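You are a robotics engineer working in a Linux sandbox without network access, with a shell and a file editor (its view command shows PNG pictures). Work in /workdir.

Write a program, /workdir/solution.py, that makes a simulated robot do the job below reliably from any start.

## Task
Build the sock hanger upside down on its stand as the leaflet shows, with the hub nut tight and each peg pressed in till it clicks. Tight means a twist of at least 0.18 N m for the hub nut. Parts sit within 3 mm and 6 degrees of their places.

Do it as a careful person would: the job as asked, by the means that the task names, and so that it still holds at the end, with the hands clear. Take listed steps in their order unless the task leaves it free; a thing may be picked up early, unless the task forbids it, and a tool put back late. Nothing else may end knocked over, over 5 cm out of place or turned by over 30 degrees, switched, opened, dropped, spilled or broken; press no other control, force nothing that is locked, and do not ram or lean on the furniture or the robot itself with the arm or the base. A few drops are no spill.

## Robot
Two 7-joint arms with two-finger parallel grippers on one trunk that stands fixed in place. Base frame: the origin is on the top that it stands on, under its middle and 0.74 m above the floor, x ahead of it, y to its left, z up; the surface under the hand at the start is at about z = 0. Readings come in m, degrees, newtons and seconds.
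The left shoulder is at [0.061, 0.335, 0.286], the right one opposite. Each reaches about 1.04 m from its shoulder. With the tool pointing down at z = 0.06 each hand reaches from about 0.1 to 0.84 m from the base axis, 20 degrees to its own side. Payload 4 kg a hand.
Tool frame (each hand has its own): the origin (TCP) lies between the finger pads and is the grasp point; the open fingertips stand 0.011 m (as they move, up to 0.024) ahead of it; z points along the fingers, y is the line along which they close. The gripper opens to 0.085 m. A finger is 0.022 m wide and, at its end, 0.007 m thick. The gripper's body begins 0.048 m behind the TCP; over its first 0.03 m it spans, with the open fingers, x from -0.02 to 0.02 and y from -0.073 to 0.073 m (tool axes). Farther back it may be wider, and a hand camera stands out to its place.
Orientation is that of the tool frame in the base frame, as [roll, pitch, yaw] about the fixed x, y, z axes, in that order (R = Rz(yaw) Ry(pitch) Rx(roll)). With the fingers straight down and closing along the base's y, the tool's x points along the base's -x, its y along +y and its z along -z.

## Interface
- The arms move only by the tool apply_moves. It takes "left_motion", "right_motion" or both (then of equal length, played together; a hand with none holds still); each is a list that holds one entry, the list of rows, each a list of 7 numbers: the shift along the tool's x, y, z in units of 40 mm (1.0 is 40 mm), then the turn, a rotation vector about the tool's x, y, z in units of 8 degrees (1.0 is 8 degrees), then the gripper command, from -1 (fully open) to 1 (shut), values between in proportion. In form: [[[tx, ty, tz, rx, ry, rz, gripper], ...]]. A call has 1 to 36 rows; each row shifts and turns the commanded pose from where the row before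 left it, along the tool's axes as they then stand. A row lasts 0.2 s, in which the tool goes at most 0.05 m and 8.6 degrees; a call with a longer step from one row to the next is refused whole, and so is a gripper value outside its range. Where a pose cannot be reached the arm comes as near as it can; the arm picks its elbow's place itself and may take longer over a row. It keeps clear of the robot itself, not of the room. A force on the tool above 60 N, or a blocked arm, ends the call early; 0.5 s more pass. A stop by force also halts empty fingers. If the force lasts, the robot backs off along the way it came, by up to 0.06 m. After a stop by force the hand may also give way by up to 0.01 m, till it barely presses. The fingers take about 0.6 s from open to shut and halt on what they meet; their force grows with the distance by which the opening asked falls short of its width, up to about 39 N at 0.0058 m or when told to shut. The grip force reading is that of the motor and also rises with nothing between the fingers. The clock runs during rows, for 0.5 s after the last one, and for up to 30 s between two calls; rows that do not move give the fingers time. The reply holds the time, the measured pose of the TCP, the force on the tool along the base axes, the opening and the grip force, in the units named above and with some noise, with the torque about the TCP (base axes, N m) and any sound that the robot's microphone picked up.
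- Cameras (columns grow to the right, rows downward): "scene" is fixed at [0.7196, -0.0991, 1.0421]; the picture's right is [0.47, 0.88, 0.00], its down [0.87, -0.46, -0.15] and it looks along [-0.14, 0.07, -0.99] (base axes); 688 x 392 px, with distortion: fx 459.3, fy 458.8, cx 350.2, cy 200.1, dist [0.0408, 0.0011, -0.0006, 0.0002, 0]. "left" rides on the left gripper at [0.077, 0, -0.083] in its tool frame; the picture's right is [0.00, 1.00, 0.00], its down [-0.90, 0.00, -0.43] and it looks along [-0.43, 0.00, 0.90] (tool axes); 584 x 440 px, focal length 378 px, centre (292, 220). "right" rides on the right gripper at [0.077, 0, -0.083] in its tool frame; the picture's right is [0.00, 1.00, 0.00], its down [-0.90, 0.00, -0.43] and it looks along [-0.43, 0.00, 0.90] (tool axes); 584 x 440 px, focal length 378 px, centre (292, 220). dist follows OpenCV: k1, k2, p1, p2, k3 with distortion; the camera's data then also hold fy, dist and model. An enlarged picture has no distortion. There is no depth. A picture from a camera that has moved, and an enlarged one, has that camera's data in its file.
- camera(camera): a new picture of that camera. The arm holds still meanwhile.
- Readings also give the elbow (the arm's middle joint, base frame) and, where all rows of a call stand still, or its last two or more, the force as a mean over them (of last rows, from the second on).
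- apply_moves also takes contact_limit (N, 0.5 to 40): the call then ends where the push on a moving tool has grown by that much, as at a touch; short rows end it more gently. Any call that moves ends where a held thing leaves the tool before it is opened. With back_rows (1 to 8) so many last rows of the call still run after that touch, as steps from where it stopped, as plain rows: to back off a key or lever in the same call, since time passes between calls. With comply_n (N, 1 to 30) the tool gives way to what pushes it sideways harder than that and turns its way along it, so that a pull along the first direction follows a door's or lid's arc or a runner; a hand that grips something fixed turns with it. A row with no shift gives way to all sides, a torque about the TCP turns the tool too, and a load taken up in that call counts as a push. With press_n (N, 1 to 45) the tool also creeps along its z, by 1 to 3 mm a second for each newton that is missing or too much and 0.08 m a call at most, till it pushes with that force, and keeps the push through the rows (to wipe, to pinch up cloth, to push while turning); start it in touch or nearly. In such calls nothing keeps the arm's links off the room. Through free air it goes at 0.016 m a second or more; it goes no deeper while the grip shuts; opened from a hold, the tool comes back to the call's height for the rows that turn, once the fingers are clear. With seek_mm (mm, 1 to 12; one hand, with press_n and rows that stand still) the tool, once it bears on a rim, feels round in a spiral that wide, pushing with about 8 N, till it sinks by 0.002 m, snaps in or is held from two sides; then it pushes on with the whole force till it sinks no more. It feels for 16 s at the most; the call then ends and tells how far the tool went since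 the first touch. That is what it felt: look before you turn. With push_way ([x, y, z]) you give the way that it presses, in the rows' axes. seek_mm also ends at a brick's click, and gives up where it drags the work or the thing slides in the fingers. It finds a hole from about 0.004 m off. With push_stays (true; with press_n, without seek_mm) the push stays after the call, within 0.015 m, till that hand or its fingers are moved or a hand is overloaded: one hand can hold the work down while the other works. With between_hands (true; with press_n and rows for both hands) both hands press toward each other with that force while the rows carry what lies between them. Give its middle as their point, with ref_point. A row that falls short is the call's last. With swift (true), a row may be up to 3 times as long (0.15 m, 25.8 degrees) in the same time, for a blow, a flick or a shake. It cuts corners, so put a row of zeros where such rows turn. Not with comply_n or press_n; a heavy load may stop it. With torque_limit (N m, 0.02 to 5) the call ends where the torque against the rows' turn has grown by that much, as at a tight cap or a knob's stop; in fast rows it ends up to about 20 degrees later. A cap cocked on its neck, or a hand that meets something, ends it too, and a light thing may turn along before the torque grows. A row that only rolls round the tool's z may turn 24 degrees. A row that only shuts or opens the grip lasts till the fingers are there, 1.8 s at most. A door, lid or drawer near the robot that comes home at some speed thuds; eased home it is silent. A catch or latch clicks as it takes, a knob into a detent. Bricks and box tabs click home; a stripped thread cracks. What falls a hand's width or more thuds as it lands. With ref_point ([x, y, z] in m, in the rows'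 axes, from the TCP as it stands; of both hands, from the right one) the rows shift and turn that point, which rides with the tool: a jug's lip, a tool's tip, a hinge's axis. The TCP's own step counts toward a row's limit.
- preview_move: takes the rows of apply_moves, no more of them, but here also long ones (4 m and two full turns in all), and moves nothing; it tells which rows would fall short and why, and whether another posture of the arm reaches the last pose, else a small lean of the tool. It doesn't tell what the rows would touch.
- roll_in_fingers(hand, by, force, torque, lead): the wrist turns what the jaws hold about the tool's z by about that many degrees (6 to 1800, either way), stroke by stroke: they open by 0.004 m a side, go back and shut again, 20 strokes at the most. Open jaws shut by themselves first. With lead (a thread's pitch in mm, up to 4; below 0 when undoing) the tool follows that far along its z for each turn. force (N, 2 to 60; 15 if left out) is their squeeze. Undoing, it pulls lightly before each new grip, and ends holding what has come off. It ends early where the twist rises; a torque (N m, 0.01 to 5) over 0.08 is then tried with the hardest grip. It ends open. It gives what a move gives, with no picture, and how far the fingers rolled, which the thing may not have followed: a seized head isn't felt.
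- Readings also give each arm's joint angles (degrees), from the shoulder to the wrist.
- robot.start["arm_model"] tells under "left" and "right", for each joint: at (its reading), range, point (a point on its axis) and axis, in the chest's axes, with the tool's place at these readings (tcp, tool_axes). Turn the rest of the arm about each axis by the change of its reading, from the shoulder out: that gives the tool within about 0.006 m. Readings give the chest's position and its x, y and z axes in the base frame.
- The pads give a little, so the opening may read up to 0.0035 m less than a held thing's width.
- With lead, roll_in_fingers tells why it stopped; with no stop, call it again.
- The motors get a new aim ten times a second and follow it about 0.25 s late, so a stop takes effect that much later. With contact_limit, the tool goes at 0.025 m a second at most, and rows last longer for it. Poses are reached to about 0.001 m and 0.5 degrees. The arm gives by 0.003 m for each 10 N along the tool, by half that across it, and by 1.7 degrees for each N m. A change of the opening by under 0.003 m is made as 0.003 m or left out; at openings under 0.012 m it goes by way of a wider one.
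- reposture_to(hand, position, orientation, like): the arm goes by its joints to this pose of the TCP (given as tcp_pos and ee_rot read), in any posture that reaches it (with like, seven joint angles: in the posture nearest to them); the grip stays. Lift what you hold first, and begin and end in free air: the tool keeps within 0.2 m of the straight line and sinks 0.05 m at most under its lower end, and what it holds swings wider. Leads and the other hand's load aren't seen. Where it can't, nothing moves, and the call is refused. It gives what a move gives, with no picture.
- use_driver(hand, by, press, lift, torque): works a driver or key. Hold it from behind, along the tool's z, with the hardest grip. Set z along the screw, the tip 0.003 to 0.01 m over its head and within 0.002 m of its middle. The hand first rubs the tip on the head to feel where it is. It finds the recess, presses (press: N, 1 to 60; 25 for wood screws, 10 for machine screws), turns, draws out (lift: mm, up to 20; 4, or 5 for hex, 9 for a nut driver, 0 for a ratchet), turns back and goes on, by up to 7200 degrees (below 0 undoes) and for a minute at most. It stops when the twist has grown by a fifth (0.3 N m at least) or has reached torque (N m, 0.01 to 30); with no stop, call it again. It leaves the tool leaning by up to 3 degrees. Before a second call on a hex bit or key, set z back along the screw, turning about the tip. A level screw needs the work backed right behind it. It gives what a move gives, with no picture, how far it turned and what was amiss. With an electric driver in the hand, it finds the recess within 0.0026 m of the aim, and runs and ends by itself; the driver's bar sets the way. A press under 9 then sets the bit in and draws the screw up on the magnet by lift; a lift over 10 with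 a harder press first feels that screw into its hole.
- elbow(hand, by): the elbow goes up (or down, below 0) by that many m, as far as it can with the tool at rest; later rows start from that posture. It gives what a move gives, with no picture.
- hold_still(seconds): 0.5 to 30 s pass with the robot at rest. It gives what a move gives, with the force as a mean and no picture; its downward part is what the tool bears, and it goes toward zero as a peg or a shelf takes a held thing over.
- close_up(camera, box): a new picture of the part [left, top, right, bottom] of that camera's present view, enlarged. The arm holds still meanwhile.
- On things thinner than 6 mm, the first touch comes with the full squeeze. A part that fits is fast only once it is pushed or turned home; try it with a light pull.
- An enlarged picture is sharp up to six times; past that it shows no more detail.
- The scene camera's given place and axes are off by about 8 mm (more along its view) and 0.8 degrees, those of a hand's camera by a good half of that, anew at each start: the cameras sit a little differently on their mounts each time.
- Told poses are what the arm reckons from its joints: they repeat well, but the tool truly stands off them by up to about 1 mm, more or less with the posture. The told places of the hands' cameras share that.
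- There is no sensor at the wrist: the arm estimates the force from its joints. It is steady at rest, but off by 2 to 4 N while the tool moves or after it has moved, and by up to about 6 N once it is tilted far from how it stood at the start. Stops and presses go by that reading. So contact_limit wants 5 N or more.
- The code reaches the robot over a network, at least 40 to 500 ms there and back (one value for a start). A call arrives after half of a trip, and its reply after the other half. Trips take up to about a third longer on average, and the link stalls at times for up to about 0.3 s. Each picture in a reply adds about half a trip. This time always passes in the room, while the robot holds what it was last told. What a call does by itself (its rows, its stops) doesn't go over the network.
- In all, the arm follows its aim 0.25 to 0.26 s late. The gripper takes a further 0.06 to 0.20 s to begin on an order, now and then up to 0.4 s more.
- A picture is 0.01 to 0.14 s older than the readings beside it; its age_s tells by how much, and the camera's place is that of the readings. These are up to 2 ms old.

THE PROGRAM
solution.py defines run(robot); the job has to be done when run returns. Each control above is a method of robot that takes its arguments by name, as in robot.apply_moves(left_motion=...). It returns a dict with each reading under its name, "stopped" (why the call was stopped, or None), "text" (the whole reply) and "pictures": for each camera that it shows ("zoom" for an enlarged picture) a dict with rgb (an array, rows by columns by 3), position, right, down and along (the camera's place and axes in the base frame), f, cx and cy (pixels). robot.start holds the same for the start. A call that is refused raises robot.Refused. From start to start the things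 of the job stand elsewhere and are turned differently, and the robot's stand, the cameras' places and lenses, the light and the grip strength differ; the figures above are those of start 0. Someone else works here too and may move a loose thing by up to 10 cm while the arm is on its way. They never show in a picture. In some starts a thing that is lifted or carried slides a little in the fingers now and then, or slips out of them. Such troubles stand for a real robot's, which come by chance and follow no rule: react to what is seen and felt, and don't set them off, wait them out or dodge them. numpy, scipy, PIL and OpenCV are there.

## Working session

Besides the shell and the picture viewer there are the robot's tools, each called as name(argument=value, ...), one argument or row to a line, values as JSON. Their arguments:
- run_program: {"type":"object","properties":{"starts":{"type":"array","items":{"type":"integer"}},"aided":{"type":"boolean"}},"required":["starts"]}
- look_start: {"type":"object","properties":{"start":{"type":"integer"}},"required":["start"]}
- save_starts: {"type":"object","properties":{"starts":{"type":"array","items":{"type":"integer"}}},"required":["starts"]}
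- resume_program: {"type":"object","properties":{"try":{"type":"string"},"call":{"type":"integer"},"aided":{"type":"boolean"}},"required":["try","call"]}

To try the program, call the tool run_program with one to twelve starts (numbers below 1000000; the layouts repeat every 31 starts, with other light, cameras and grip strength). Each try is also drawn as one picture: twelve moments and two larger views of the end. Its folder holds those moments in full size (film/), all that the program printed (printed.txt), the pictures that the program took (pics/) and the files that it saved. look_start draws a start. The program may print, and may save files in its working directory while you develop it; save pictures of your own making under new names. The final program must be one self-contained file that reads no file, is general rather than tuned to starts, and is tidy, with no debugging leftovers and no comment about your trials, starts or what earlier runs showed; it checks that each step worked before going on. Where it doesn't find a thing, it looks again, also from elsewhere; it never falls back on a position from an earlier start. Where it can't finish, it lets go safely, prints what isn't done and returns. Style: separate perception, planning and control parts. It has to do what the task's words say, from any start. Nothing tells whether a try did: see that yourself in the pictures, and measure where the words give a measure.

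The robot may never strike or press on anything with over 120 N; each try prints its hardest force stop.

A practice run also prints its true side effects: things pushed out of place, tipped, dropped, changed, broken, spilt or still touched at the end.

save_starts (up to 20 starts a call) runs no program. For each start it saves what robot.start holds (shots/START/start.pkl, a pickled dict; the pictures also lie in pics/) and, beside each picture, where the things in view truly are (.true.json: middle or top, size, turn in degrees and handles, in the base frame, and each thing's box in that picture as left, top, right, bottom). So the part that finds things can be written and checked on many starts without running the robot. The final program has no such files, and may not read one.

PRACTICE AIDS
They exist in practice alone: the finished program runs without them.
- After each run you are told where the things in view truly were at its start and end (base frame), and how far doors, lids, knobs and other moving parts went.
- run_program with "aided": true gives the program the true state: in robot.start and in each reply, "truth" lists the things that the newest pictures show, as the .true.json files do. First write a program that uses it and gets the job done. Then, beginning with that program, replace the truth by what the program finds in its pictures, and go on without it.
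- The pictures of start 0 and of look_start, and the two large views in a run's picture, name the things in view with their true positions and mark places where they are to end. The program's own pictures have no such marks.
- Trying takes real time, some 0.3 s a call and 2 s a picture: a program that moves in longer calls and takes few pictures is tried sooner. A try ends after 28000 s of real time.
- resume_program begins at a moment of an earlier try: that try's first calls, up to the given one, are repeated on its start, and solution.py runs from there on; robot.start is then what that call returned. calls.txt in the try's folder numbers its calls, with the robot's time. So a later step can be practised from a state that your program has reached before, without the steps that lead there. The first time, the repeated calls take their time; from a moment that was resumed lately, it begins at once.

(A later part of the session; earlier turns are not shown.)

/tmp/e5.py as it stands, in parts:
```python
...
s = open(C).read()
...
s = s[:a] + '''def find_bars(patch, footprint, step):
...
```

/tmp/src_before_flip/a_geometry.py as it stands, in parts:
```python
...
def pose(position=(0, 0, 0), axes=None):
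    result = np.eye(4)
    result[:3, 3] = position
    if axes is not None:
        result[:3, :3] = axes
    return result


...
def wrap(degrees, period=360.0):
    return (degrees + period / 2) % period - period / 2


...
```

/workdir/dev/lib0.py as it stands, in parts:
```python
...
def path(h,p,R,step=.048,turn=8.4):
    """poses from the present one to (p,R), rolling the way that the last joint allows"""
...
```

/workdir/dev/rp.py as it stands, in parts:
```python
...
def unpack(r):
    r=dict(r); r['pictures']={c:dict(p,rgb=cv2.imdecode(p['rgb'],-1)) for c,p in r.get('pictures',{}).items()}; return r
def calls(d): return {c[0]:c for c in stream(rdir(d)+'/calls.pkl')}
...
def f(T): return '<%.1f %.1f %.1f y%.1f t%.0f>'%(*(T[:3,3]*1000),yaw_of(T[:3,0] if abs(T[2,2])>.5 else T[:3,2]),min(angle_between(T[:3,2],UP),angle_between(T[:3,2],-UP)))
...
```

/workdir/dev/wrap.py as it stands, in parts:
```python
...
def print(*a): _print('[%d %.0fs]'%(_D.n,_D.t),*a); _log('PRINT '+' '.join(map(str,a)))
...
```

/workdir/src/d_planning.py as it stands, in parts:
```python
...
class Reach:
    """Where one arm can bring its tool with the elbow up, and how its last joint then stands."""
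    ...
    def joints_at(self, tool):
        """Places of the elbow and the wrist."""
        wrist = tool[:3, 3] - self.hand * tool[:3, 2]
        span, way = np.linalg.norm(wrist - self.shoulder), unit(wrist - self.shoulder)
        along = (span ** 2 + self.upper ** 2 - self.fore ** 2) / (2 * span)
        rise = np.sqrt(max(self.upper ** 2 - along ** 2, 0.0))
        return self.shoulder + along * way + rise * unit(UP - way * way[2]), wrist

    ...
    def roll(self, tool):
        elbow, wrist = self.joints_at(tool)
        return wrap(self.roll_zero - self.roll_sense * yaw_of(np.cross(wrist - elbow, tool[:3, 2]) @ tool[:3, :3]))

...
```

```bash
cd /workdir; sed -n 400,800p src/f_job.py
```

```text
            if hemmed_in(part, 5.0):
                self.pick(hand, part, lambda load: 0.0)
                self.put_aside(hand)
                part = bench.loose[-1]
            passed.append(part.pose)

    # ----- Fitting -----

    def refit_hub(self, view, hidden_by=()):
        """Follows the hub. Seen close to its stop, it is taken to stand there."""
        bench = self.bench
        screens = bench.fitted_solids() + list(hidden_by)
        hub, score = max((fit_pose([view], HUB, bench.hub @ turn("z", by), (2, 2, 0.3, 0, 0, 2), NEAR, screens)
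                          for by in (0, -4, 4)), key=lambda fit: fit[1] - angle(fit[0], bench.hub) / 60)
        if score < 0.25:
            raise Lost("the hub was not made out")
        bench.hub = hub
        if abs(bench.hub_slack()) < 3:
            bench.hub = fit_pose([view], HUB, hub @ turn("z", -bench.hub_slack()), (1, 1, 0.3, 0, 0, 0), FINE, screens)[0]

    def over_hub(self, hand, height):
        """The easiest upright tool pose on the hub's axis, with the jaws between the arms."""
        tools = [self.bench.hub @ tool_down((0, 0, height), yaw) for yaw in range(45, 360, 90)]
        return min(tools, key=lambda tool: hand.reach.effort(tool, 0.5 * hand.roll))

    def turn_hub_to_its_stop(self):
        """Takes up the hub's play in its stand, so that tightening the nut will not twist it under the arms."""
        bench = self.bench
        hand = self.hand_for(bench.hub[:3, 3])
        height = 13.5 * MM + fingertip(8 * MM)
        hand.travel(shift(z=STANDOFF) @ self.over_hub(hand, height), bench.obstacles(), 30 * MM)
        self.refit_hub(hand.zoom(HUB.solid.at(bench.hub).corners))
        tool = self.over_hub(hand, height)
        hand.slide(shift(z=12 * MM) @ tool, exact=True)
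        turned = hand.feel(tool) < 3 * MM and hand.shut_on(8 * MM)
        if turned:
            hand.turn_against(bench.hub_slack() + 3, 0.25)
            bench.move_hanger(bench.hub @ turn("z", -bench.hub_slack()) @ inverse(bench.hub))
        hand.set_opening(30 * MM)
        hand.slide(shift(z=STANDOFF) @ hand.aim)
        self.refit_hub(hand.zoom(HUB.solid.at(bench.hub).corners))
        if not turned or abs(bench.hub_slack()) > 4:
            raise Mishap("the hub did not turn to its stop")

    def fit_all(self, kind, indices):
        for index in indices:
            if (kind, index) not in self.bench.fitted:
                self.persist(self.fit, kind, index, attempts=12)
                print(f"Fitted {kind.name} {kind.count - self.bench.lacking(kind)} of {kind.count}.")

    def fit(self, kind, index):
        if kind in PEG_HOLES and abs(self.bench.hanger_yaw()) > 2:
            self.straighten()
        self.seat_load(self.fetch(kind, index), index)
        self.setbacks = []

    def seat_load(self, hand, index):
        kind = hand.load.kind
        seat_it = {ARM: self.lay_arm, NUT: self.start_nut}.get(kind, self.press_peg)
        if not any(seat_it(hand, index, self.line_up(hand, index)) for _ in range(3)):
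            raise Mishap(f"the {kind.name} does not go onto its seat")

    def seat_for(self, hand, index):
        """The seat of the held part; of a round part's seats, the one easiest for the arm."""
        kind, in_hand = hand.load.kind, hand.load.in_hand
        turns = {ARM: [0], NUT: range(0, 360, 15)}.get(kind, (0, 180))
        seats = [self.bench.seat(kind, index) @ turn("z", by) for by in turns]
        seats = [seat for seat in seats if self.has_room(hand, seat @ inverse(in_hand))]
        if not seats:
            raise Mishap(f"the {kind.name} cannot be fitted in this grip")
        roll = 0.0 if kind is NUT else hand.roll
        return min(seats, key=lambda seat: min(hand.reach.effort(seat @ inverse(in_hand), roll), 9)
                   + angle(seat, hand.held().pose) / 900)

    def has_room(self, hand, tool):
        """Whether the fingers keep off the hanger as they press in a peg and let go of it."""
        return hand.load.kind not in PEG_HOLES or all(
            self.bench.fixed().gap(gripper(hand.load.width + more).at(tool)) > 1 * MM for more in (0, RELEASE))

    def line_up(self, hand, index):
        """Hovers over the seat and sees it and the held part in one picture. Returns the tool pose that seats it."""
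        bench, kind = self.bench, hand.load.kind
        seat = self.seat_for(hand, index)
        on_seat = inverse(bench.seat(kind, index)) @ seat
        hand.travel(shift(z=HOVER[kind]) @ seat @ inverse(hand.load.in_hand), bench.obstacles())
        if kind in PEG_HOLES:
            below = apply(seat, box(-35, 35, -35, 35, 30, 30))
        else:
            below = HUB.solid.at(bench.hub).corners.reshape(-1, 3)
        view = hand.zoom(np.vstack([below, hand.held().solid().corners.reshape(-1, 3)]), 5 * MM)
        self.check_load(hand, view)
        if kind in PEG_HOLES:
            self.refit_arms(view, [index], [hand.held().solid()])
        else:
            self.refit_hub(view, [hand.held().solid()])
        tool = bench.seat(kind, index) @ on_seat @ inverse(hand.load.in_hand)
        if not is_ready(hand.load) or not self.has_room(hand, tool):
            raise Mishap(f"the {kind.name} has slid in the fingers")
        return tool

    def refit_arms(self, view, indices, hidden_by=()):
        """Follows some of the fastened arms, and with them the whole hanger."""
        bench, places = self.bench, {}
        screens = bench.fitted_solids(but=[ARM]) + list(hidden_by)
        for index, by in itertools.product(indices, (0, -2.5, 2.5, -5, 5)):
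            if index not in places:
                guess = bench.hub @ turn("z", by) @ inverse(bench.hub) @ bench.fitted[ARM, index].pose
                seen, score = fit_pose([view], ARM.shape, guess, (2, 2, 0.2, 0, 0, 1), NEAR[1:], screens)
                if score > 0.55:
                    places[index] = seen
        if 2 * len(places) < len(indices):
            raise Lost("the arms were not made out")
        bench.move_arms(places)

    def sighting(self, view, kind, seat, spread, but=None):
        """A part as it is seen near its seat."""
        return Part(kind, *fit_pose([view], kind.shape, seat, spread, NEAR[1:], self.bench.fitted_solids([but])))

    def arm_on_pin(self, view, index):
        """Enters the arm at that pin as fitted if it lies flat on it, else as loose. Returns whether it is fitted."""
        bench = self.bench
        bench.fitted.pop((ARM, index), None)
        seat, pin = bench.seat(ARM, index), shift(x=PIN_HOLE * MM)
        for by in (0, -4, 4, -8, 8):
            arm = self.sighting(view, ARM, seat @ pin @ turn("z", by) @ inverse(pin), (2, 2, 2, 1, 2, 2))
            if (arm.score > 0.6 and distance(arm.pose @ pin, seat @ pin) < 2.5 * MM
                    and angle_between(arm.pose[:3, 2], UP) < 3):
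                place = flat_pose([*arm.pose[:2, 3], seat[2, 3]], yaw_of(arm.pose[:3, 0]))
                bench.fitted[ARM, index] = Part(ARM, place)
                return True
        bench.loose.append(Part(ARM, seat, SURE))
        return False

    def lay_arm(self, hand, index, tool):
        bench = self.bench
        hand.slide(shift(z=15 * MM) @ tool, exact=True)
        if hand.feel(shift(z=-2 * MM) @ tool, 4 * MM) > 5.5 * MM:
            hand.slide(shift(z=HOVER[ARM]) @ tool)
            return False
        hand.release()
        hand.slide(shift(z=45 * MM) @ tool)
        view = hand.zoom(np.vstack([apply(bench.seat(ARM, index), ARM_BODY), apply(bench.hub, box(-36, 36, -36, 36, 0, 0))]), 5 * MM)
        if not self.arm_on_pin(view, index):
            raise Mishap("the arm does not lie true on its pin")
        return True

    def view_of_hanger(self, height=0.15):
        hand = self.hand_for(self.bench.hub[:3, 3])
        hand.travel(self.over_hub(hand, height), self.bench.obstacles(), FULL_OPENING)
        return hand, hand.view()

    def grip_arm(self, place):
        """Shuts a hand on the outer half of the arm that lies at about that place. Returns the hand."""
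        hand = self.hand_for(place[:3, 3])
        tool = min((place @ shift(x=38 * MM) @ ARM.grips[0] @ turn("z", flip) for flip in (0, 180)),
                   key=lambda tool: hand.reach.effort(tool, hand.roll))
        hand.travel(shift(z=STANDOFF) @ tool, self.bench.obstacles(), ARM.width + 2 * RELEASE)
        hand.slide(shift(z=14 * MM) @ tool, exact=True)
        if hand.feel(tool) > 3.5 * MM or not hand.shut_on(ARM.width):
            hand.release()
            hand.slide(shift(z=STANDOFF) @ tool)
            raise Mishap("the fingers missed the arm")
        return hand

    def check_the_arms(self):
        """Returns whether all arms lie true. Those that lie askew on their pins are nudged into line."""
        bench = self.bench
        _, view = self.view_of_hanger()
        self.refit_hub(view)
        if not all([self.arm_on_pin(view, index) for index in range(ARM.count)]):
            return False
        if abs(bench.hub_slack()) > 1:
            self.turn_hub_to_its_stop()
            return False
        askew = [index for index in range(ARM.count) if angle(bench.fitted[ARM, index].pose, bench.seat(ARM, index)) > 1.3]
        for index in askew:
            hand = self.grip_arm(bench.seat(ARM, index))
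            bench.fitted[ARM, index].pose = bench.seat(ARM, index)
            hand.release()
            hand.slide(shift(z=STANDOFF) @ hand.aim)
        return not askew

    def turn_arm_over(self, index):
        """One hand lifts an arm off its pin; the other takes it from below and lays it back."""
        bench = self.bench
        _, view = self.view_of_hanger()
        self.refit_hub(view)
        if (ARM, index) in bench.fitted and self.arm_on_pin(view, index):
            hand = self.grip_arm(bench.fitted[ARM, index].pose)
            arm = bench.fitted.pop((ARM, index))
            hand.load = Load(ARM, inverse(hand.tool) @ arm.pose @ turn("x", 180), ARM.width)
            hand.slide(shift(z=HOVER[ARM]) @ hand.aim)
            self.hand_over(hand, self.partner(hand))
            self.seat_load(self.partner(hand), index)

    def start_nut(self, hand, index, tool):
        """Sets the nut on the stud and gives it its first turns."""
        tool = NUT_ON_STUD @ inverse(NUT_ON_HUB) @ tool
        hand.slide(shift(z=8 * MM) @ tool, exact=True)
        hand.feel(shift(z=-4 * MM) @ tool, 6 * MM)
        hand.load = None
        hand.screw(720, NUT_TORQUE)
        nut = self.nut_on_stud(hand)
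        if nut is None:
            raise Mishap("the nut did not take the thread")
        self.bench.fitted[NUT, index] = nut
        return True

    def nut_on_stud(self, hand):
        """Lifts the open fingers and looks. Returns the nut if it sits square on the stud."""
        bench = self.bench
        hand.set_opening(NUT.width + 2 * RELEASE)
        hand.slide(shift(z=30 * MM) @ hand.aim)
        bench.fitted.pop((NUT, 0), None)
        seat = bench.hub @ NUT_ON_HUB @ shift(z=3 * MM)
        nut = self.sighting(hand.zoom(NUT.solid.at(seat).corners), NUT, seat, (1.5, 1.5, 4, 2, 2, 0))
        if nut.score > SURE and spacing_on_plan(nut.pose, seat) < 3 * MM and angle_between(nut.pose[:3, 2], UP) < 4:
            bench.fitted[NUT, 0] = nut
            return nut
        bench.loose.append(Part(NUT, nut.pose, 0.8))
        return None

    def straddle_nut(self, hand):
        nut = self.bench.fitted[NUT, 0].pose
        tool = pose(nut[:3, 3] + NUT.grips[0][:3, 3], self.over_hub(hand, 0.04)[:3, :3])
        hand.travel(shift(z=STANDOFF) @ tool, self.bench.obstacles(), NUT.width + RELEASE)
        hand.slide(shift(z=18 * MM) @ tool, exact=True)
        if hand.feel(tool) > 4 * MM:
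            hand.slide(shift(z=STANDOFF) @ tool)
            raise Mishap("the fingers missed the nut")

    def tighten_nut(self):
        bench = self.bench
        for _ in range(6):
            if (NUT, 0) not in bench.fitted:
                self.fit(NUT, 0)
            hand = self.hand_for(bench.hub[:3, 3])
            self.straddle_nut(hand)
            tight = ("twist" in hand.screw(720, NUT_TORQUE) and hand.shut_on(NUT.width)
                     and hand.turn_against(25, NUT_TORQUE))
            nut = self.nut_on_stud(hand)
            if tight and nut and nut.pose[2, 3] - bench.seat(NUT, 0)[2, 3] < 3 * MM:
                self.nut_tight = True
                print("The hub nut is tight.")
                return
        raise Mishap("the nut does not come tight")

    def take_nut_off(self):
        bench = self.bench
        self.nut_tight = False
        for _ in range(8):
            if (NUT, 0) not in bench.fitted:
                return
            hand = self.hand_for(bench.hub[:3, 3])
            self.straddle_nut(hand)
            hand.screw(-1080, 3 * NUT_TORQUE)
            bench.move_hanger(bench.hub @ turn("z", HUB_PLAY - bench.hanger_yaw()) @ inverse(bench.hub))
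            if hand.gap > NUT.width + 3 * MM:
                self.nut_on_stud(hand)
            elif hand.shut_on(NUT.width):
                del bench.fitted[NUT, 0]
                hand.load = Load(NUT, inverse(NUT.grips[0]), NUT.width)
                hand.slide(shift(z=STANDOFF) @ hand.aim)
                self.put_aside(hand)
        raise Mishap("the nut does not come off")

    def straighten(self):
        """Turns the fastened hanger by its nut until the arms lie along the stand."""
        bench = self.bench
        for _ in range(4):
            hand, view = self.view_of_hanger(0.13)
            self.refit_arms(view, range(ARM.count))
            by = bench.hanger_yaw()
            if abs(by) < 1:
                return
            self.straddle_nut(hand)
            if hand.shut_on(NUT.width):
                hand.turn_against(by, 0.15)
                bench.move_hanger(bench.hub @ turn("z", -by) @ inverse(bench.hub))
            hand.release()
            hand.slide(shift(z=STANDOFF) @ hand.aim)

    def peg_height(self, hand, kind, index):
        """How far a peg stands above its seat; infinite if none is seen there."""
        seat = self.bench.seat(kind, index)
        view = hand.zoom(apply(seat, np.vstack([PEG_BODY, box(-30, 30, -30, 30, 30, 30)])))
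        with suppress(Lost):
            self.refit_arms(view, [index], [kind.solid.at(seat)])
        seat = self.bench.seat(kind, index)
        peg = max((self.sighting(view, kind, shift(z=rise * MM) @ seat, (0.4, 0.4, 3, 1, 1, 6)) for rise in (0, 5, 9)),
                  key=lambda peg: peg.score)
        return peg.pose[2, 3] - seat[2, 3] if peg.score > 0.4 else np.inf

    def find_hole(self, hand, tool, seat):
        """Touches down with the stem at and round the hole's place, and ends where it sinks deepest.

        Returns how far the peg then stands above its seat.
        """
        def touch(probe):
            over = pose(seat[:3, :2] @ probe * MM) @ tool
            hand.slide(shift(z=PEG_STEM + 7 * MM) @ over, exact=True)
            return hand.feel(shift(z=-PEG_STEM) @ over, 2 * PEG_STEM + 4 * MM) - PEG_STEM

        heights = {}
        for probe in PROBES_MM:
            heights[probe] = touch(probe)
            if min(heights.values()) < max(PEG_STEM - 0.6 * MM, max(heights.values()) - 2.5 * MM):
                break
        deepest = min(heights, key=heights.get)
        return heights[probe] if deepest == probe else touch(deepest)

    def push_on_peg(self, hand, seat):
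        """Presses on the end of a standing peg with the shut fingers. Returns whether it clicked."""
        tool = frame(seat[:3, 3] + (PEG_HALF_LENGTH + fingertip(0)) * UP, -UP, hand.aim[:3, 0])
        hand.travel(shift(z=STANDOFF) @ tool, self.bench.obstacles(), 0.0)
        clicked = hand.feel(shift(z=-3 * MM) @ tool, PEG_STEM + 6 * MM) > 1 * MM and hand.press(PEG_FORCES[-1], -UP)
        hand.slide(shift(z=STANDOFF) @ tool)
        return clicked

    def draw_peg_out(self, hand, index):
        """Lifts the held peg. Returns whether it came out; if the hanger came along, sets that down again."""
        arm, down, lift = self.bench.fitted[ARM, index], hand.aim, 10 * MM
        hand.slide(shift(z=lift) @ down)
        view = hand.zoom(arm.solid().corners)
        screens = self.bench.fitted_solids(but=[ARM]) + [hand.held().solid()]
        seen, _ = max((fit_pose([view], ARM.shape, shift(z=rise) @ arm.pose, (0.3, 1.5, 4, 1, 1, 1), FINE, screens)
                       for rise in (0, lift / 2, lift)), key=lambda fit: fit[1])
        if seen[2, 3] - arm.pose[2, 3] < 0.4 * lift:
            hand.slide(shift(z=HOVER[hand.load.kind]) @ down)
            return True
        hand.feel(down)
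        return False

    def press_peg(self, hand, index, tool):
        bench, kind = self.bench, hand.load.kind
        self.link.heard_click()
        touched_at = self.find_hole(hand, tool, bench.seat(kind, index))
        clicked = any(hand.press(force, -UP) for force in PEG_FORCES)
        if not clicked:
            sunk = min(touched_at, self.peg_height(hand, kind, index)) < 3 * MM
            if self.draw_peg_out(hand, index):
                if sunk and (YELLOW_PEG, index) not in bench.fitted:
                    raise UpsideDown(index)
                return False
        overlap = apply(inverse(hand.load.in_hand), fingertip(kind.width) * UP)[2] + PEG_HALF_LENGTH
        hand.release()
        hand.slide(shift(z=overlap + 16 * MM) @ tool)
        height = self.peg_height(hand, kind, index)
        peg = Part(kind, bench.seat(kind, index), 0.6)
        if not clicked and height == np.inf:
            bench.loose.append(peg)
            raise Mishap(f"the {kind.name} is not in its hole")
        bench.fitted[kind, index] = peg
        if not clicked or 5 * MM < height < np.inf:
            clicked = self.push_on_peg(hand, peg.pose) or clicked
        if not clicked:
            self.unclicked.append((kind, index))
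        return True

    def check_the_hanger(self):
        self.straighten()
        _, view = self.view_of_hanger()
        for (kind, index), part in self.bench.fitted.items():
            if self.sighting(view, kind, part.pose, (1.5, 1.5, 1.5, 1, 1, 3), part).score < 0.3:
                print(f"The {kind.name} {index + 1} could not be confirmed in the last picture.")


def run(robot):
    job = Job(robot)
    try:
        job.build()
    except Unfinished as reason:
        print(f"Stopped because {reason}.")
    job.let_go()
    left = job.left_to_do()
    print(f"Not done: {', '.join(left)}." if left else "The sock hanger is built.")
```

```bash
cd /workdir; cat dev/wrap.py; cat dev/rp.py; cat dev/tr; cat runs/015_start1/printed.txt | head -60
```

```text
# ---------------- development wrapper ----------------
import pickle as _pk, time as _tm, traceback as _tb, io as _io
_plain_run = run
class _D: depth=0; n=0; t=0.0; out=None; job=None; states=None; hook=None
def _log(s):
    if _D.out: _D.out.write('%3d %6.1f %s%s\n'%(_D.n,_D.t,' '*_D.depth,s)); _D.out.flush()
def _fmt(x):
    if isinstance(x,np.ndarray) and x.shape==(4,4):
        return '<%.1f %.1f %.1f y%.1f t%.0f>'%(*(x[:3,3]*1000),yaw_of(x[:3,0] if abs(x[2,2])>.5 else x[:3,2]),min(angle_between(x[:3,2],UP),angle_between(x[:3,2],-UP)))
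    if isinstance(x,np.ndarray): return str(np.round(x,3).tolist()) if x.size<8 else '[..]'
    if isinstance(x,Part): return '%s%s s%.2f'%(x.kind.name,_fmt(x.pose),x.score)
    if isinstance(x,Load): return 'Load(%s %s w%.0f)'%(x.kind.name,np.round(untwist(x.in_hand)*[1e3,1e3,1e3,1,1,1],1).tolist(),x.width*1000)
    if isinstance(x,Grasp): return 'Grasp(%s o%.0f w%.0f c%.1f)'%(_fmt(x.tool),x.opening*1000,x.load.width*1000,x.cost)
    if isinstance(x,Kind): return x.name
    if isinstance(x,Hand): return x.side
    if isinstance(x,(float,np.floating)): return '%.4g'%x
    if isinstance(x,(tuple,list)): return '('+', '.join(filter(None,map(_fmt,x)))+')' if len(x)<14 else '(%d)'%len(x)
    if isinstance(x,(str,int,bool,np.bool_)) or x is None: return str(x)
    return ''
def _trace(f,name,enter=True):
    def g(*a,**k):
        if enter: _log('%s %s'%(name,_fmt(a))); _D.depth+=1
        try: r=f(*a,**k)
        except Exception as e:
            if enter: _D.depth-=1
            raise
        if enter: _D.depth-=1
        if r is not None or not enter: _log('%s -> %s'%(name,_fmt(r)))
        if _D.hook: _D.hook(name,a,k,r)
        return r
    return g
for _n in 'find_the_bench calibrate clear_the_stand turn_hub_to_its_stop fit search inspect pick approach drag put_aside hand_over line_up lay_arm check_the_arms start_nut screw nut_on_stud tighten_nut straighten press_peg find_hole push_on_peg take_stock peg_height check_the_hanger look_at park take_nut_off turn_arm_over grip_arm draw_peg_out'.split():
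    if hasattr(Job,_n): setattr(Job,_n,_trace(getattr(Job,_n),_n,_n not in('peg_height','park','look_at')) if _n not in('park','look_at') else getattr(Job,_n))
for _n in 'feel press shut_on turn_against screw wipe'.split(): setattr(Hand,_n,_trace(getattr(Hand,_n),_n,False))
def _outer(f,name):
    def g(*a,**k):
        busy=getattr(_D,'busy',False); _D.busy=True
        try: return f(*a,**k) if busy else _trace(f,name,False)(*a,**k)
        finally: _D.busy=busy
    return g
for _n in 'find_board find_leaflet calibrate find_parts locate fit_load fit_pose plan_grasp plan_drag plan_put_aside plan_handover'.split(): globals()[_n]=_outer(globals()[_n],_n)
_print=print
def print(*a): _print('[%d %.0fs]'%(_D.n,_D.t),*a); _log('PRINT '+' '.join(map(str,a)))
def _pack(r):
    r=dict(r); r['pictures']={c:dict(p,rgb=cv2.imencode('.png',p['rgb'])[1]) for c,p in r.get('pictures',{}).items()}; return r
class _Recorder:
    def __init__(s,robot,folder='.'):
        s.robot,s.start,s.Refused=robot,robot.start,robot.Refused; s.f=open(folder+'/calls.pkl','wb'); _pk.dump((0,'start',{},_pack(robot.start)),s.f)
    def __getattr__(s,name):
        def call(**k):
            _D.n+=1
            try: r=getattr(s.robot,name)(**k)
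            except s.Refused as e: _log('REFUSED %s %s'%(name,e)); _pk.dump((_D.n,name,k,str(e)),s.f); raise
            dt=r.get('t',_D.t)-_D.t; _D.t+=dt; _pk.dump((_D.n,name,k,_pack(r)),s.f); s.f.flush()
            side=k.get('hand') or ('left' if 'left_motion' in k else 'right' if 'right_motion' in k else None)
            opts=' '.join('%s=%s'%(a,_fmt(b)) for a,b in k.items() if 'motion' not in a and a!='hand')
            if side:
                T=pose(r[side+'_tcp_pos'],Rotation.from_euler('xyz',r[side+'_ee_rot'],degrees=True).as_matrix())
                extra=' '.join('%s=%s'%(a,b) for a,b in r.items() if b and not a.startswith(('left','right','chest')) and a not in('t','text','pictures','truth'))
                _log('# %s %s%s %s +%.1fs %s g%.1f F%s q2=%.0f q7=%.0f ez%.2f %s'%(side[0].upper(),name.replace('apply_moves','mv'),len(k.get(side+'_motion',[[]])[0]) or '',opts,dt,_fmt(T),r[side+'_finger_gap']*1000,np.round(r[side+'_ft_force']).astype(int).tolist(),r[side+'_joint angles'][1],r[side+'_joint angles'][6],r[side+'_elbow'][2],extra))
            else: _log('# %s %s'%(name,opts))
            return r
        return call
def _state(job):
    part=lambda p:(p.kind.name,p.pose,p.score); b=job.bench
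    return dict(n=_D.n,bench=(b.board,b.leaflet,b.hub,[part(p) for p in b.loose],{(k[0].name,k[1]):part(p) for k,p in b.fitted.items()}),
        hands=[(h.correction,h.aim,h.opening,job.boards.get(h)) for h in job.hands],tight=job.nut_tight,doubts=(job.first_arms,job.doubts))
def _restore(job,st):
    K={k.name:k for k in KINDS}; part=lambda p:Part(K[p[0]],p[1],p[2]); b=st['bench']
    job.bench=Bench(b[0],b[1],b[2],[part(p) for p in b[3]],{(K[k[0]],k[1]):part(p) for k,p in b[4].items()})
    for h,(c,a,o,bd) in zip(job.hands,st['hands']): h.correction,h.aim,h.opening=c,a,o; job.boards[h]=bd
    job.nut_tight=st['tight']
    if 'doubts' in st: job.first_arms,job.doubts=st['doubts']
_persist=Job.persist
def _persist_logged(self,step,*a,**k):
    _D.job=self
    if self.bench and _D.states and not any(h.load for h in self.hands): _pk.dump(_state(self),_D.states); _D.states.flush(); _log('STATE saved')
    return _persist(self,step,*a,**k)
Job.persist=_persist_logged
def _stream(path):
    with open(path,'rb') as f:
        while True:
            try: yield _pk.load(f)
            except EOFError: return
def _unpack(r):
    r=dict(r); r['pictures']={c:dict(p,rgb=cv2.imdecode(p['rgb'],-1)) for c,p in r.get('pictures',{}).items()}; return r
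RESUME=None
def run(robot,folder='.'):
    _D.out=open(folder+'/trace.txt','w'); _D.states=open(folder+'/states.pkl','wb'); _D.n=0; _D.t=robot.start['t']; _D.depth=0
    rec=_Recorder(robot,folder); c0=_tm.process_time()
    try:
        if RESUME:
            st,start=_pk.loads(RESUME); now=robot.start; rec.start=_unpack(start); job=Job(rec); job.link.readings.update(now); _D.n=st['n']; _restore(job,st)
            try: _rest(job)
            except Unfinished as e: print('Stopped',e)
            job.let_go()
        else: _plain_run(rec)
    except Exception: _log(_tb.format_exc()); _print(_tb.format_exc()[-900:])
    _print('calls %d, t %.0f, cpu %.0f'%(_D.n,_D.t,_tm.process_time()-c0))
def _rest(self):
    self.assemble()
"""helpers to look at a recorded try"""
import core
from core import *
exec(compile(open('/workdir/dev/wrap.py').read(),'wrap','exec'),core.__dict__) if os.environ.get('WRAP') else None
def rdir(d): return glob.glob('/workdir/runs/'+d+'*')[0] if not os.path.isdir('/workdir/runs/'+d) else '/workdir/runs/'+d
def stream(path):
    with open(path,'rb') as f:
        while True:
            try: yield pickle.load(f)
            except EOFError: return
def unpack(r):
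    r=dict(r); r['pictures']={c:dict(p,rgb=cv2.imdecode(p['rgb'],-1)) for c,p in r.get('pictures',{}).items()}; return r
def calls(d): return {c[0]:c for c in stream(rdir(d)+'/calls.pkl')}
def states(d): return list(stream(rdir(d)+'/states.pkl'))
def pics(d,ns,out='/workdir/pics/m.png',cols=3,scale=.8):
    C=calls(d); ims=[]
    for n in ns:
        for c,p in unpack(C[n][3])['pictures'].items():
            im=p['rgb'][:,:,::-1].copy(); cv2.putText(im,'%d %s'%(n,c),(4,16),0,.6,(255,0,255),2); ims.append(im)
    mont(ims,out,cols,scale)
class Done(BaseException): pass
class Replay:
    """feeds the recorded replies back"""
    class Refused(Exception): pass
    def __init__(s,d,until=10**6):
        s.C=calls(d); s.start=unpack(s.C[0][3]); s.n=0; s.until=until
    def __getattr__(s,name):
        def call(**k):
            s.n+=1
            if s.n>s.until or s.n not in s.C: raise Done
            n,nm,kk,r=s.C[s.n]
            if nm!=name: print('diverged at',n,nm,name); raise Done
            if isinstance(r,str): raise s.Refused(r)
            return unpack(r)
        return call
def bench_at(d,n):
    st=[s for s in states(d) if s['n']<=n][-1]; K={k.name:k for k in KINDS}; part=lambda p:Part(K[p[0]],p[1],p[2]); b=st['bench']
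    return Bench(b[0],b[1],b[2],[part(p) for p in b[3]],{(K[k[0]],k[1]):part(p) for k,p in b[4].items()}),st
def view_at(C,n,st):
    side=C[n][2]['camera']; p=list(unpack(C[n][3])['pictures'].values())[0]
    if side=='scene': return View(p)
    m=max(k for k in C if k<=n and isinstance(C[k][3],dict) and side+'_finger_gap' in C[k][3])
    return View(p,st['hands'][side=='right'][0],min(C[m][3][side+'_finger_gap'],.085))
def f(T): return '<%.1f %.1f %.1f y%.1f t%.0f>'%(*(T[:3,3]*1000),yaw_of(T[:3,0] if abs(T[2,2])>.5 else T[:3,2]),min(angle_between(T[:3,2],UP),angle_between(T[:3,2],-UP)))
if __name__=='__main__': pics(sys.argv[1],[int(a) for a in sys.argv[2:]],cols=3 if len(sys.argv)>6 else 2)
#!/bin/bash
d=$(ls -d /workdir/runs/$1* | head -1)
awk -v a=$2 -v b=$3 '$1>=a && $1<=b' $d/trace.txt | grep -v 'STATE\|!! call' | sed 's/F\[0, 0, 0\] //; s/contact_limit/cl/; s/camera=//; s/  */ /g; s/ peg</</g' | cut -c1-${4:-170}
[78 142s] Fitted arm 1 of 4.
[97 175s] Fitted arm 2 of 4.
[116 205s] Fitted arm 3 of 4.
[135 240s] Fitted arm 4 of 4.
[147 256s] Trying again: the hub nut needs another grip.
[173 342s] Fitted hub nut 1 of 1.
[191 464s] The hub nut is tight.
[231 520s] Fitted yellow peg 1 of 4.
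[262 578s] Fitted yellow peg 2 of 4.
[268 585s] Trying again: the yellow peg has moved.
[284 610s] Trying again: reposture_to was refused: it found no way there; nothing moved.
[288 613s] Trying again: reposture_to was refused: it found no way there; nothing moved.
[292 617s] Trying again: reposture_to was refused: it found no way there; nothing moved.
[296 621s] Trying again: reposture_to was refused: it found no way there; nothing moved.
[300 624s] Trying again: reposture_to was refused: it found no way there; nothing moved.
[304 628s] Trying again: reposture_to was refused: it found no way there; nothing moved.
[308 631s] Trying again: reposture_to was refused: it found no way there; nothing moved.
[312 634s] Trying again: reposture_to was refused: it found no way there; nothing moved.
[316 638s] Trying again: reposture_to was refused: it found no way there; nothing moved.
[320 641s] Trying again: reposture_to was refused: it found no way there; nothing moved.
[324 644s] Trying again: reposture_to was refused: it found no way there; nothing moved.
[324 644s] Stopped because reposture_to was refused: it found no way there; nothing moved.
[328 648s] While letting go: reposture_to was refused: it found no way there; nothing moved.
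[332 651s] While letting go: reposture_to was refused: it found no way there; nothing moved.
[336 654s] While letting go: reposture_to was refused: it found no way there; nothing moved.
[336 654s] Not done: fit 2 x yellow peg, fit 4 x red peg.
calls 336, t 654, cpu 56
```

```bash
cd /workdir; dev/tr 015_start1 262 290 200; cd dev; cat > /tmp/j.py <<'E'
import sys; sys.path.insert(0,'/workdir/dev')
from rp import *
C=calls('015_start1')
R=Reach(unpack(C[0][3]),'left')
print(R.roll_zero,R.roll_sense)
print(C[0][3]['arm_model']['left']['range'])
for n in range(266,292):
    r=C[n][3]
    if isinstance(r,dict) and 'left_joint angles' in r:
        T=pose(r['left_tcp_pos'],Rotation.from_euler('xyz',r['left_ee_rot'],degrees=True).as_matrix())
        print(n,r['left_joint angles'],np.round(r['left_elbow'],2),'model roll %.0f'%R.roll(T),np.round(R.joints_at(T)[0],2), f(T))
print(C[281][3]['text'] if isinstance(C[281][3],dict) else '')
E
python /tmp/j.py
```

```text
262 578.0 # close_up right box=(164, 96, 420, 289)
262 578.0 fit_pose -> (<455.2 -61.8 81.6 y-134.2 t0>, 0.8354)
262 578.0 fit_pose -> (<457.9 -59.2 109.1 y-134.3 t0>, 0.6658)
262 578.0 fit_pose -> (<457.8 -59.3 116.6 y-134.7 t0>, 0.5111)
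262 578.0 fit_pose -> (<457.9 -59.2 117.3 y-134.9 t0>, 0.5058)
262 578.0 peg_height -> -0.002833
262 578.0 press_peg -> True
262 578.0 PRINT Fitted yellow peg 2 of 4.
262 578.0 fit (yellow peg, 2)
262 578.0 inspect (right, yellow<625.3 -67.6 18.2 y68.9 t87> s0.81)
263 580.7 # R mv8 +2.7s <623.4 -70.8 137.2 y68.6 t1> g85.1 F[1, -1, 2] q2=51 q7=48 ez0.55 
264 580.7 # camera right
264 580.7 fit_pose -> (<505.4 -10.3 -1.2 y90.2 t0>, 0.7803)
264 580.7 find_parts -> (yellow<622.7 -73.8 17.9 y-113.8 t87> s0.87)
265 580.7 # close_up right box=(149, 65, 437, 281)
265 580.7 locate -> yellow<625.4 -67.6 18.4 y68.9 t88> s0.85
265 580.7 inspect -> yellow<625.4 -67.6 18.4 y68.9 t88> s0.85
265 580.7 pick (right, yellow<625.4 -67.6 18.4 y68.9 t88> s0.85)
265 580.7 plan_grasp -> Grasp(<629.1 -57.1 38.4 y68.7 t12> o26 w12 c2.7)
265 580.7 approach (right, yellow<625.4 -67.6 18.4 y68.9 t88> s0.85, <629.1 -57.1 38.4 y68.7 t12>, 0.0261)
266 584.3 # R mv6 +3.6s <629.1 -53.6 64.5 y68.3 t12> g25.9 F[0, 0, -1] q2=65 q7=41 ez0.46 
267 585.4 # R mv2 +1.1s <631.1 -51.7 66.7 y68.7 t12> g25.9 F[0, 1, 0] q2=65 q7=42 ez0.46 
268 585.4 # close_up right box=(161, 156, 420, 351)
268 585.4 fit_pose -> (<625.3 -67.7 18.4 y68.9 t88>, 0.1287)
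268 585.4 PRINT Trying again: the yellow peg has moved.
268 585.4 fit (yellow peg, 2)
269 590.7 # R mv20 +5.3s <451.0 -419.6 332.0 y30.3 t0> g25.9 F[1, -2, 0] q2=13 q7=49 ez0.69 
269 590.7 inspect (left, yellow<643.7 306.4 18.8 y-167.3 t87> s0.76)
270 594.8 # L mv17 +4.1s <646.2 306.5 139.1 y12.6 t0> g85.1 F[-1, 0, 1] q2=66 q7=-157 ez0.45 
271 594.8 # camera left
271 594.8 fit_pose -> (<505.3 -7.8 -0.4 y90.7 t0>, 0.2204)
271 594.8 find_parts -> (yellow<645.7 300.5 18.8 y-167.3 t87> s0.85, red<518.8 207.2 18.8 y-173.3 t87> s0.85)
272 594.8 # close_up left box=(155, 79, 441, 295)
272 594.8 locate -> yellow<653.2 303.7 19.1 y14.5 t86> s0.81
272 594.8 inspect -> yellow<653.2 303.7 19.1 y14.5 t86> s0.81
272 594.8 pick (left, yellow<653.2 303.7 19.1 y14.5 t86> s0.81)
272 594.8 plan_grasp -> Grasp(<658.7 304.7 39.7 y14.5 t4> o26 w12 c1.0)
272 594.8 approach (left, yellow<653.2 303.7 19.1 y14.5 t86> s0.81, <658.7 304.7 39.7 y14.5 t4>, 0.0261)
273 598.0 # L mv3 +3.2s <657.9 303.0 68.0 y14.4 t4> g25.9 F[-3, 0, 1] q2=71 q7=-156 ez0.41 
274 598.0 # close_up left box=(153, 164, 442, 382)
274 598.0 fit_pose -> (<653.7 303.6 19.1 y14.5 t86>, 0.8425)
275 599.6 # L mv2 +1.6s <658.6 303.9 57.3 y14.4 t4> g25.6 F[-3, 0, 1] q2=72 q7=-156 ez0.41 
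276 600.6 # L mv2 +1.0s <657.8 304.4 56.0 y14.4 t4> g25.9 F[-3, 0, 0] q2=72 q7=-156 ez0.41 
277 601.7 # L mv2 +1.1s <659.0 303.7 56.7 y14.4 t4> g25.9 F[-3, 0, 0] q2=73 q7=-156 ez0.41 
277 601.7 approach -> <659.2 304.6 39.8 y14.5 t4>
278 603.3 # L mv2 cl=6 +1.6s <658.5 305.1 39.9 y14.4 t4> g25.9 F[-3, -1, 1] q2=74 q7=-156 ez0.40 
278 603.3 feel -> 0.0001212
279 604.4 # L mv1 +1.1s <658.6 305.0 40.2 y14.4 t4> g12.2 F[-3, -1, 2] q2=74 q7=-156 ez0.40 
279 604.4 shut_on -> True
280 605.5 # L mv2 +1.1s <657.0 304.0 68.0 y14.4 t4> g12.2 F[-2, -1, 1] q2=71 q7=-156 ez0.42 
280 605.5 hand_over (left, right)
280 605.5 plan_handover -> (<502.7 230.5 109.1 y90.1 t45>, <-40.5 -0.0 20.3 y0.0 t90>)
281 607.8 # L mv12 +2.3s <577.7 266.6 88.7 y50.8 t22> g12.2 F[-2, 0, 0] q2=74 q7=-175 ez0.39 
282 608.7 # L mv7 +0.9s <577.3 266.3 89.1 y50.8 t23> g12.2 F[-1, -1, 0] q2=76 q7=-175 ez0.38 
283 609.5 # L mv7 +0.8s <576.9 265.0 96.1 y50.3 t22> g12.2 F[-3, 0, -1] q2=77 q7=-175 ez0.38 
284 609.5 REFUSED reposture_to it found no way there; nothing moved
284 609.5 PRINT Trying again: reposture_to was refused: it found no way there; nothing moved.
284 609.5 put_aside (left)
284 609.5 plan_put_aside -> <506.9 -140.8 39.6 y90.0 t3>
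285 611.0 # L mv15 +1.5s <575.8 263.7 95.5 y50.3 t23> g12.2 F[-2, 0, 0] q2=75 q7=-175 ez0.39 
286 612.1 # L mv16 +1.1s <575.1 262.7 102.4 y50.0 t22> g12.2 F[-1, 0, 0] q2=76 q7=-175 ez0.38 
287 613.2 # L mv7 +1.1s <573.3 260.8 112.4 y49.4 t22> g12.2 F[-1, 0, 0] q2=79 q7=-175 ez0.36 
288 613.2 REFUSED reposture_to it found no way there; nothing moved
288 613.2 PRINT Trying again: reposture_to was refused: it found no way there; nothing moved.
288 613.2 put_aside (left)
288 613.2 plan_put_aside -> <506.9 -140.8 39.6 y90.0 t3>
289 615.1 # L mv14 +1.9s <573.0 257.2 111.5 y49.5 t22> g12.2 F[-1, 0, -1] q2=74 q7=-175 ez0.40 
290 616.2 # L mv16 +1.1s <571.9 257.9 124.8 y49.0 t22> g12.2 F[-2, 1, 0] q2=74 q7=-175 ez0.40 
270.0023253491473 1.0
[[-175.0, 175.0], [-126.0, 126.0], [-175.0, 175.0], [2.0, 145.0], [-175.0, 175.0], [-117.0, 117.0], [-175.0, 175.0]]
266 [37.6, 21.3, 72.2, 89.7, 159.6, -83.6, -24.1] [0.19 0.24 0.68] model roll 132 [0.15 0.35 0.7 ] <449.9 419.7 330.8 y-120.2 t0>
267 [37.6, 21.3, 72.2, 89.7, 159.6, -83.6, -24.1] [0.19 0.24 0.68] model roll 132 [0.15 0.35 0.7 ] <449.9 419.7 330.8 y-120.2 t0>
269 [37.6, 21.3, 72.2, 89.7, 159.6, -83.6, -24.1] [0.19 0.24 0.68] model roll 132 [0.15 0.35 0.7 ] <449.8 419.8 330.8 y-120.2 t0>
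270 [33.5, 65.9, 81.5, 70.6, 115.6, -90.3, -157.3] [0.39 0.13 0.45] model roll -16 [0.36 0.32 0.58] <646.2 306.5 139.1 y12.6 t0>
273 [36.2, 71.3, 79.1, 76.9, 110.0, -79.8, -156.5] [0.39 0.1  0.41] model roll -21 [0.38 0.31 0.56] <657.9 303.0 68.0 y14.4 t4>
275 [36.0, 72.1, 78.4, 77.1, 109.4, -78.9, -156.2] [0.39 0.1  0.41] model roll -20 [0.38 0.31 0.55] <658.6 303.9 57.3 y14.4 t4>
276 [35.9, 72.3, 78.3, 76.9, 109.6, -79.1, -156.4] [0.39 0.1  0.41] model roll -21 [0.39 0.31 0.55] <657.8 304.4 56.0 y14.4 t4>
277 [35.9, 72.7, 79.0, 76.6, 109.1, -79.7, -156.5] [0.39 0.1  0.41] model roll -21 [0.39 0.31 0.55] <659.0 303.7 56.7 y14.4 t4>
278 [35.6, 73.7, 77.7, 77.4, 107.8, -78.2, -155.5] [0.4 0.1 0.4] model roll -20 [0.39 0.31 0.54] <658.5 305.1 39.9 y14.4 t4>
279 [35.6, 73.7, 77.8, 77.4, 107.8, -78.2, -155.5] [0.4 0.1 0.4] model roll -20 [0.39 0.31 0.54] <658.6 305.0 40.2 y14.4 t4>
280 [35.9, 71.2, 78.9, 76.9, 110.0, -80.1, -156.2] [0.39 0.1  0.42] model roll -20 [0.38 0.31 0.56] <657.0 304.0 68.0 y14.4 t4>
281 [33.8, 74.0, 88.4, 93.6, 92.4, -105.1, -175.3] [0.4  0.11 0.39] model roll -27 [0.34 0.36 0.6 ] <577.7 266.6 88.7 y50.8 t22>
282 [33.5, 76.2, 91.0, 93.5, 90.3, -108.5, -175.2] [0.41 0.11 0.38] model roll -27 [0.34 0.36 0.59] <577.3 266.3 89.1 y50.8 t23>
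283 [33.8, 76.6, 92.9, 93.2, 90.0, -110.3, -175.3] [0.41 0.11 0.38] model roll -27 [0.34 0.36 0.6 ] <576.9 265.0 96.1 y50.3 t22>
285 [34.0, 75.4, 91.3, 93.4, 91.1, -108.6, -175.2] [0.41 0.11 0.38] model roll -27 [0.34 0.36 0.6 ] <575.8 263.7 95.5 y50.3 t23>
286 [34.2, 76.5, 94.0, 93.2, 90.1, -111.3, -175.3] [0.41 0.11 0.38] model roll -28 [0.34 0.36 0.6 ] <575.1 262.7 102.4 y50.0 t22>
287 [34.5, 79.1, 99.2, 93.4, 87.6, -116.3, -175.2] [0.41 0.11 0.36] model roll -28 [0.33 0.36 0.61] <573.3 260.8 112.4 y49.4 t22>
289 [35.3, 73.5, 92.1, 93.5, 92.9, -108.6, -175.4] [0.4  0.11 0.4 ] model roll -29 [0.33 0.36 0.61] <573.0 257.2 111.5 y49.5 t22>
290 [35.2, 73.9, 94.8, 93.1, 92.5, -111.5, -175.2] [0.4  0.11 0.4 ] model roll -29 [0.32 0.36 0.61] <571.9 257.9 124.8 y49.0 t22>
291 [35.1, 74.0, 97.3, 92.6, 92.4, -113.9, -175.5] [0.4  0.11 0.4 ] model roll -30 [0.31 0.36 0.62] <571.0 258.9 137.5 y49.0 t22>
t: 607.8
left_tcp_pos: [0.5777, 0.2666, 0.0887]
left_ee_rot: [164.6, 16.0, 50.8]
left_ft_force: [-1.5, -0.4, 0.4]
left_wrist_torque: [-0.12, -0.44, -0.05]
left_finger_gap: 0.0122
left_finger_force: 30.7
left_joint angles: [33.8, 74.0, 88.4, 93.6, 92.4, -105.1, -175.3]
left_elbow: [0.4039, 0.114, 0.3949]
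left hand out of reach, approached as far as the arm can: row 6 (row 6: joint 7 at its end (1 is at the shoulder); short by 0.006 m and 3.0 degrees)
right_tcp_pos: [0.451, -0.4196, 0.3321]
right_ee_rot: [179.7, 0.2, 30.3]
right_ft_force: [0.9, -2.2, 0.1]
right_wrist_torque: [0.27, 0.34, -0.06]
right_finger_gap: 0.0259
right_finger_force: 0.1
right_joint angles: [7.8, 12.8, 26.4, 88.3, -5.4, 80.1, 49.2]
right_elbow: [0.1561, -0.3231, 0.6959]
left joints allow a turn about the tool's z of: [350.0, 0.0]
chest position: [0.0, -0.0, 0.2856]
chest axes: [[1.0, 0.0, 0.0], [0.0, 1.0, 0.0], [0.0, 0.0, 1.0]]
```

```bash
cd /workdir/dev; cat > /tmp/j2.py <<'E'
import sys; sys.path.insert(0,'/workdir/dev')
from rp import *
for d in sorted(os.listdir('/workdir/runs')):
    if not d[:3].isdigit() or int(d[:3])<11 or not os.path.exists('/workdir/runs/%s/calls.pkl'%d): continue
    C=calls(d); st=unpack(C[0][3])
    for side in('left','right'):
        R=Reach(st,side); out=[]; prev=None; errs=[]; q5=[];q3=[]
        for n in sorted(C):
            r=C[n][3]
            if isinstance(r,dict) and side+'_joint angles' in r:
                q=r[side+'_joint angles']; s=(q[1]<0,q[5]<0)
                T=pose(r[side+'_tcp_pos'],Rotation.from_euler('xyz',r[side+'_ee_rot'],degrees=True).as_matrix())
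                if not any(s): errs.append(wrap(q[6]-R.roll(T))); q5.append(q[4]); q3.append(q[2])
                if s!=prev: out.append('%d:%s%s'%(n,'-+'[not s[0]],'-+'[not s[1]])); prev=s
        print(d,side,' '.join(out),'| err',np.round(np.percentile(errs,[0,5,50,95,100])) if errs else None,'q5',(min(q5),max(q5)) if q5 else None,'q3',(min(q3),max(q3)) if q3 else None)
    print('   short:',[(n,[l for l in C[n][3]['text'].split('\n') if 'out of reach' in l][0].split('(')[1][:45]) for n in C if isinstance(C[n][3],dict) and 'out of reach' in C[n][3].get('text','')][:4])
E
python /tmp/j2.py
```

```text
011_start1 left 0:++ | err [-46. -15.  10.  26.  30.] q5 (-64.8, 19.3) q3 (-61.7, 53.2)
011_start1 right 0:++ | err [-37. -19.  -1.  27.  36.] q5 (-76.7, 29.6) q3 (-51.0, 59.7)
   short: []
011_start11 left 0:++ | err [-50. -46.  -5.  19.  39.] q5 (-53.0, 36.2) q3 (-49.6, 63.2)
011_start11 right 0:++ | err [-6. -1. 10. 24. 38.] q5 (-61.3, 10.0) q3 (-29.1, 60.0)
   short: []
011_start3 left 0:++ | err [-63. -19.   9.  25.  40.] q5 (-80.9, 45.4) q3 (-58.4, 65.2)
011_start3 right 0:++ | err [-51. -27.   1.  12.  19.] q5 (-69.2, 38.1) q3 (-64.7, 40.7)
   short: []
011_start5 left 0:++ | err [-32.  -9.   7.  23.  41.] q5 (-58.8, 14.5) q3 (-38.3, 73.6)
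011_start5 right 0:++ | err [-76. -32.  -1.  24.  42.] q5 (-68.9, 39.2) q3 (-61.4, 54.1)
   short: []
012_start0 left 0:++ | err [-84. -31.  -9.  16.  40.] q5 (-45.9, 49.5) q3 (-79.9, 55.0)
012_start0 right 0:-+ 4:++ | err [-65. -29.   5.  20.  35.] q5 (-57.3, 39.8) q3 (-63.6, 59.6)
   short: []
012_start11 left 0:++ | err [-61. -23.  -1.  19.  38.] q5 (-53.1, 58.5) q3 (-70.8, 62.4)
012_start11 right 0:++ | err [-48. -18.   6.  25.  36.] q5 (-74.5, 28.4) q3 (-49.0, 61.5)
   short: []
012_start2 left 0:++ | err [-79. -29.  -2.  26.  56.] q5 (-63.1, 36.5) q3 (-80.1, 72.5)
012_start2 right 0:++ | err [-75. -23.   6.  27.  40.] q5 (-84.4, 43.8) q3 (-69.4, 65.5)
   short: []
012_start4 left 0:++ | err [-47. -27.  -7.  -1.   1.] q5 (-57.7, 39.1) q3 (-87.3, 2.1)
012_start4 right 0:++ 374:+- 376:++ | err [-101.  -59.   -2.   27.   44.] q5 (-57.4, 61.9) q3 (-87.5, 68.5)
   short: []
013_start0 left 0:++ | err [-8. -2. -1. -1. -1.] q5 (1.8, 10.4) q3 (-27.4, -7.5)
013_start0 right 0:-+ 4:++ | err [-17. -13.   6.  24.  29.] q5 (-34.1, 26.0) q3 (-26.9, 35.3)
   short: []
014_start0 left 0:++ | err [-94. -30.  13.  16.  85.] q5 (-88.0, 58.1) q3 (-82.3, 55.2)
014_start0 right 0:-+ 4:++ | err [-38. -33.  -1.  23.  42.] q5 (-78.3, 47.5) q3 (-64.3, 53.8)
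   short: []
015_start1 left 0:++ 237:+- | err [-14.  -3.  11.  19.  31.] q5 (-59.0, 17.0) q3 (-36.1, 53.3)
015_start1 right 0:++ | err [-19.  -8.   7.  22.  35.] q5 (-85.7, 28.0) q3 (-33.3, 59.4)
   short: [(281, 'row 6: joint 7 at its end '), (282, 'row 1: joint 7 at its end '), (283, 'row 1: joint 7 at its end '), (285, 'row 1: joint 7 at its end ')]
015_start10 left 0:++ | err [-75. -37.  12.  21.  41.] q5 (-93.0, 39.5) q3 (-82.4, 65.3)
015_start10 right 0:++ | err [-40. -27.   0.  17.  20.] q5 (-68.8, 52.0) q3 (-67.3, 49.6)
   short: []
015_start6 left 0:++ | err [-3.  5. 13. 22. 42.] q5 (-68.7, 7.6) q3 (-20.7, 66.3)
015_start6 right 0:-+ 4:++ | err [-20. -12.   2.  26.  52.] q5 (-81.7, 34.7) q3 (-42.2, 69.8)
   short: []
015_start7 left 0:++ | err [-34.  -7.   5.  21.  40.] q5 (-72.8, 29.6) q3 (-39.4, 69.1)
015_start7 right 0:++ | err [-55. -49.   1.  37.  51.] q5 (-55.8, 38.0) q3 (-71.0, 66.3)
   short: []
015_start8 left 0:++ | err [-75. -60.  -8.  23.  47.] q5 (-73.6, 73.5) q3 (-83.8, 70.1)
015_start8 right 0:++ | err [-69. -36.   0.  12.  21.] q5 (-85.3, 79.8) q3 (-71.4, 38.1)
   short: []
```

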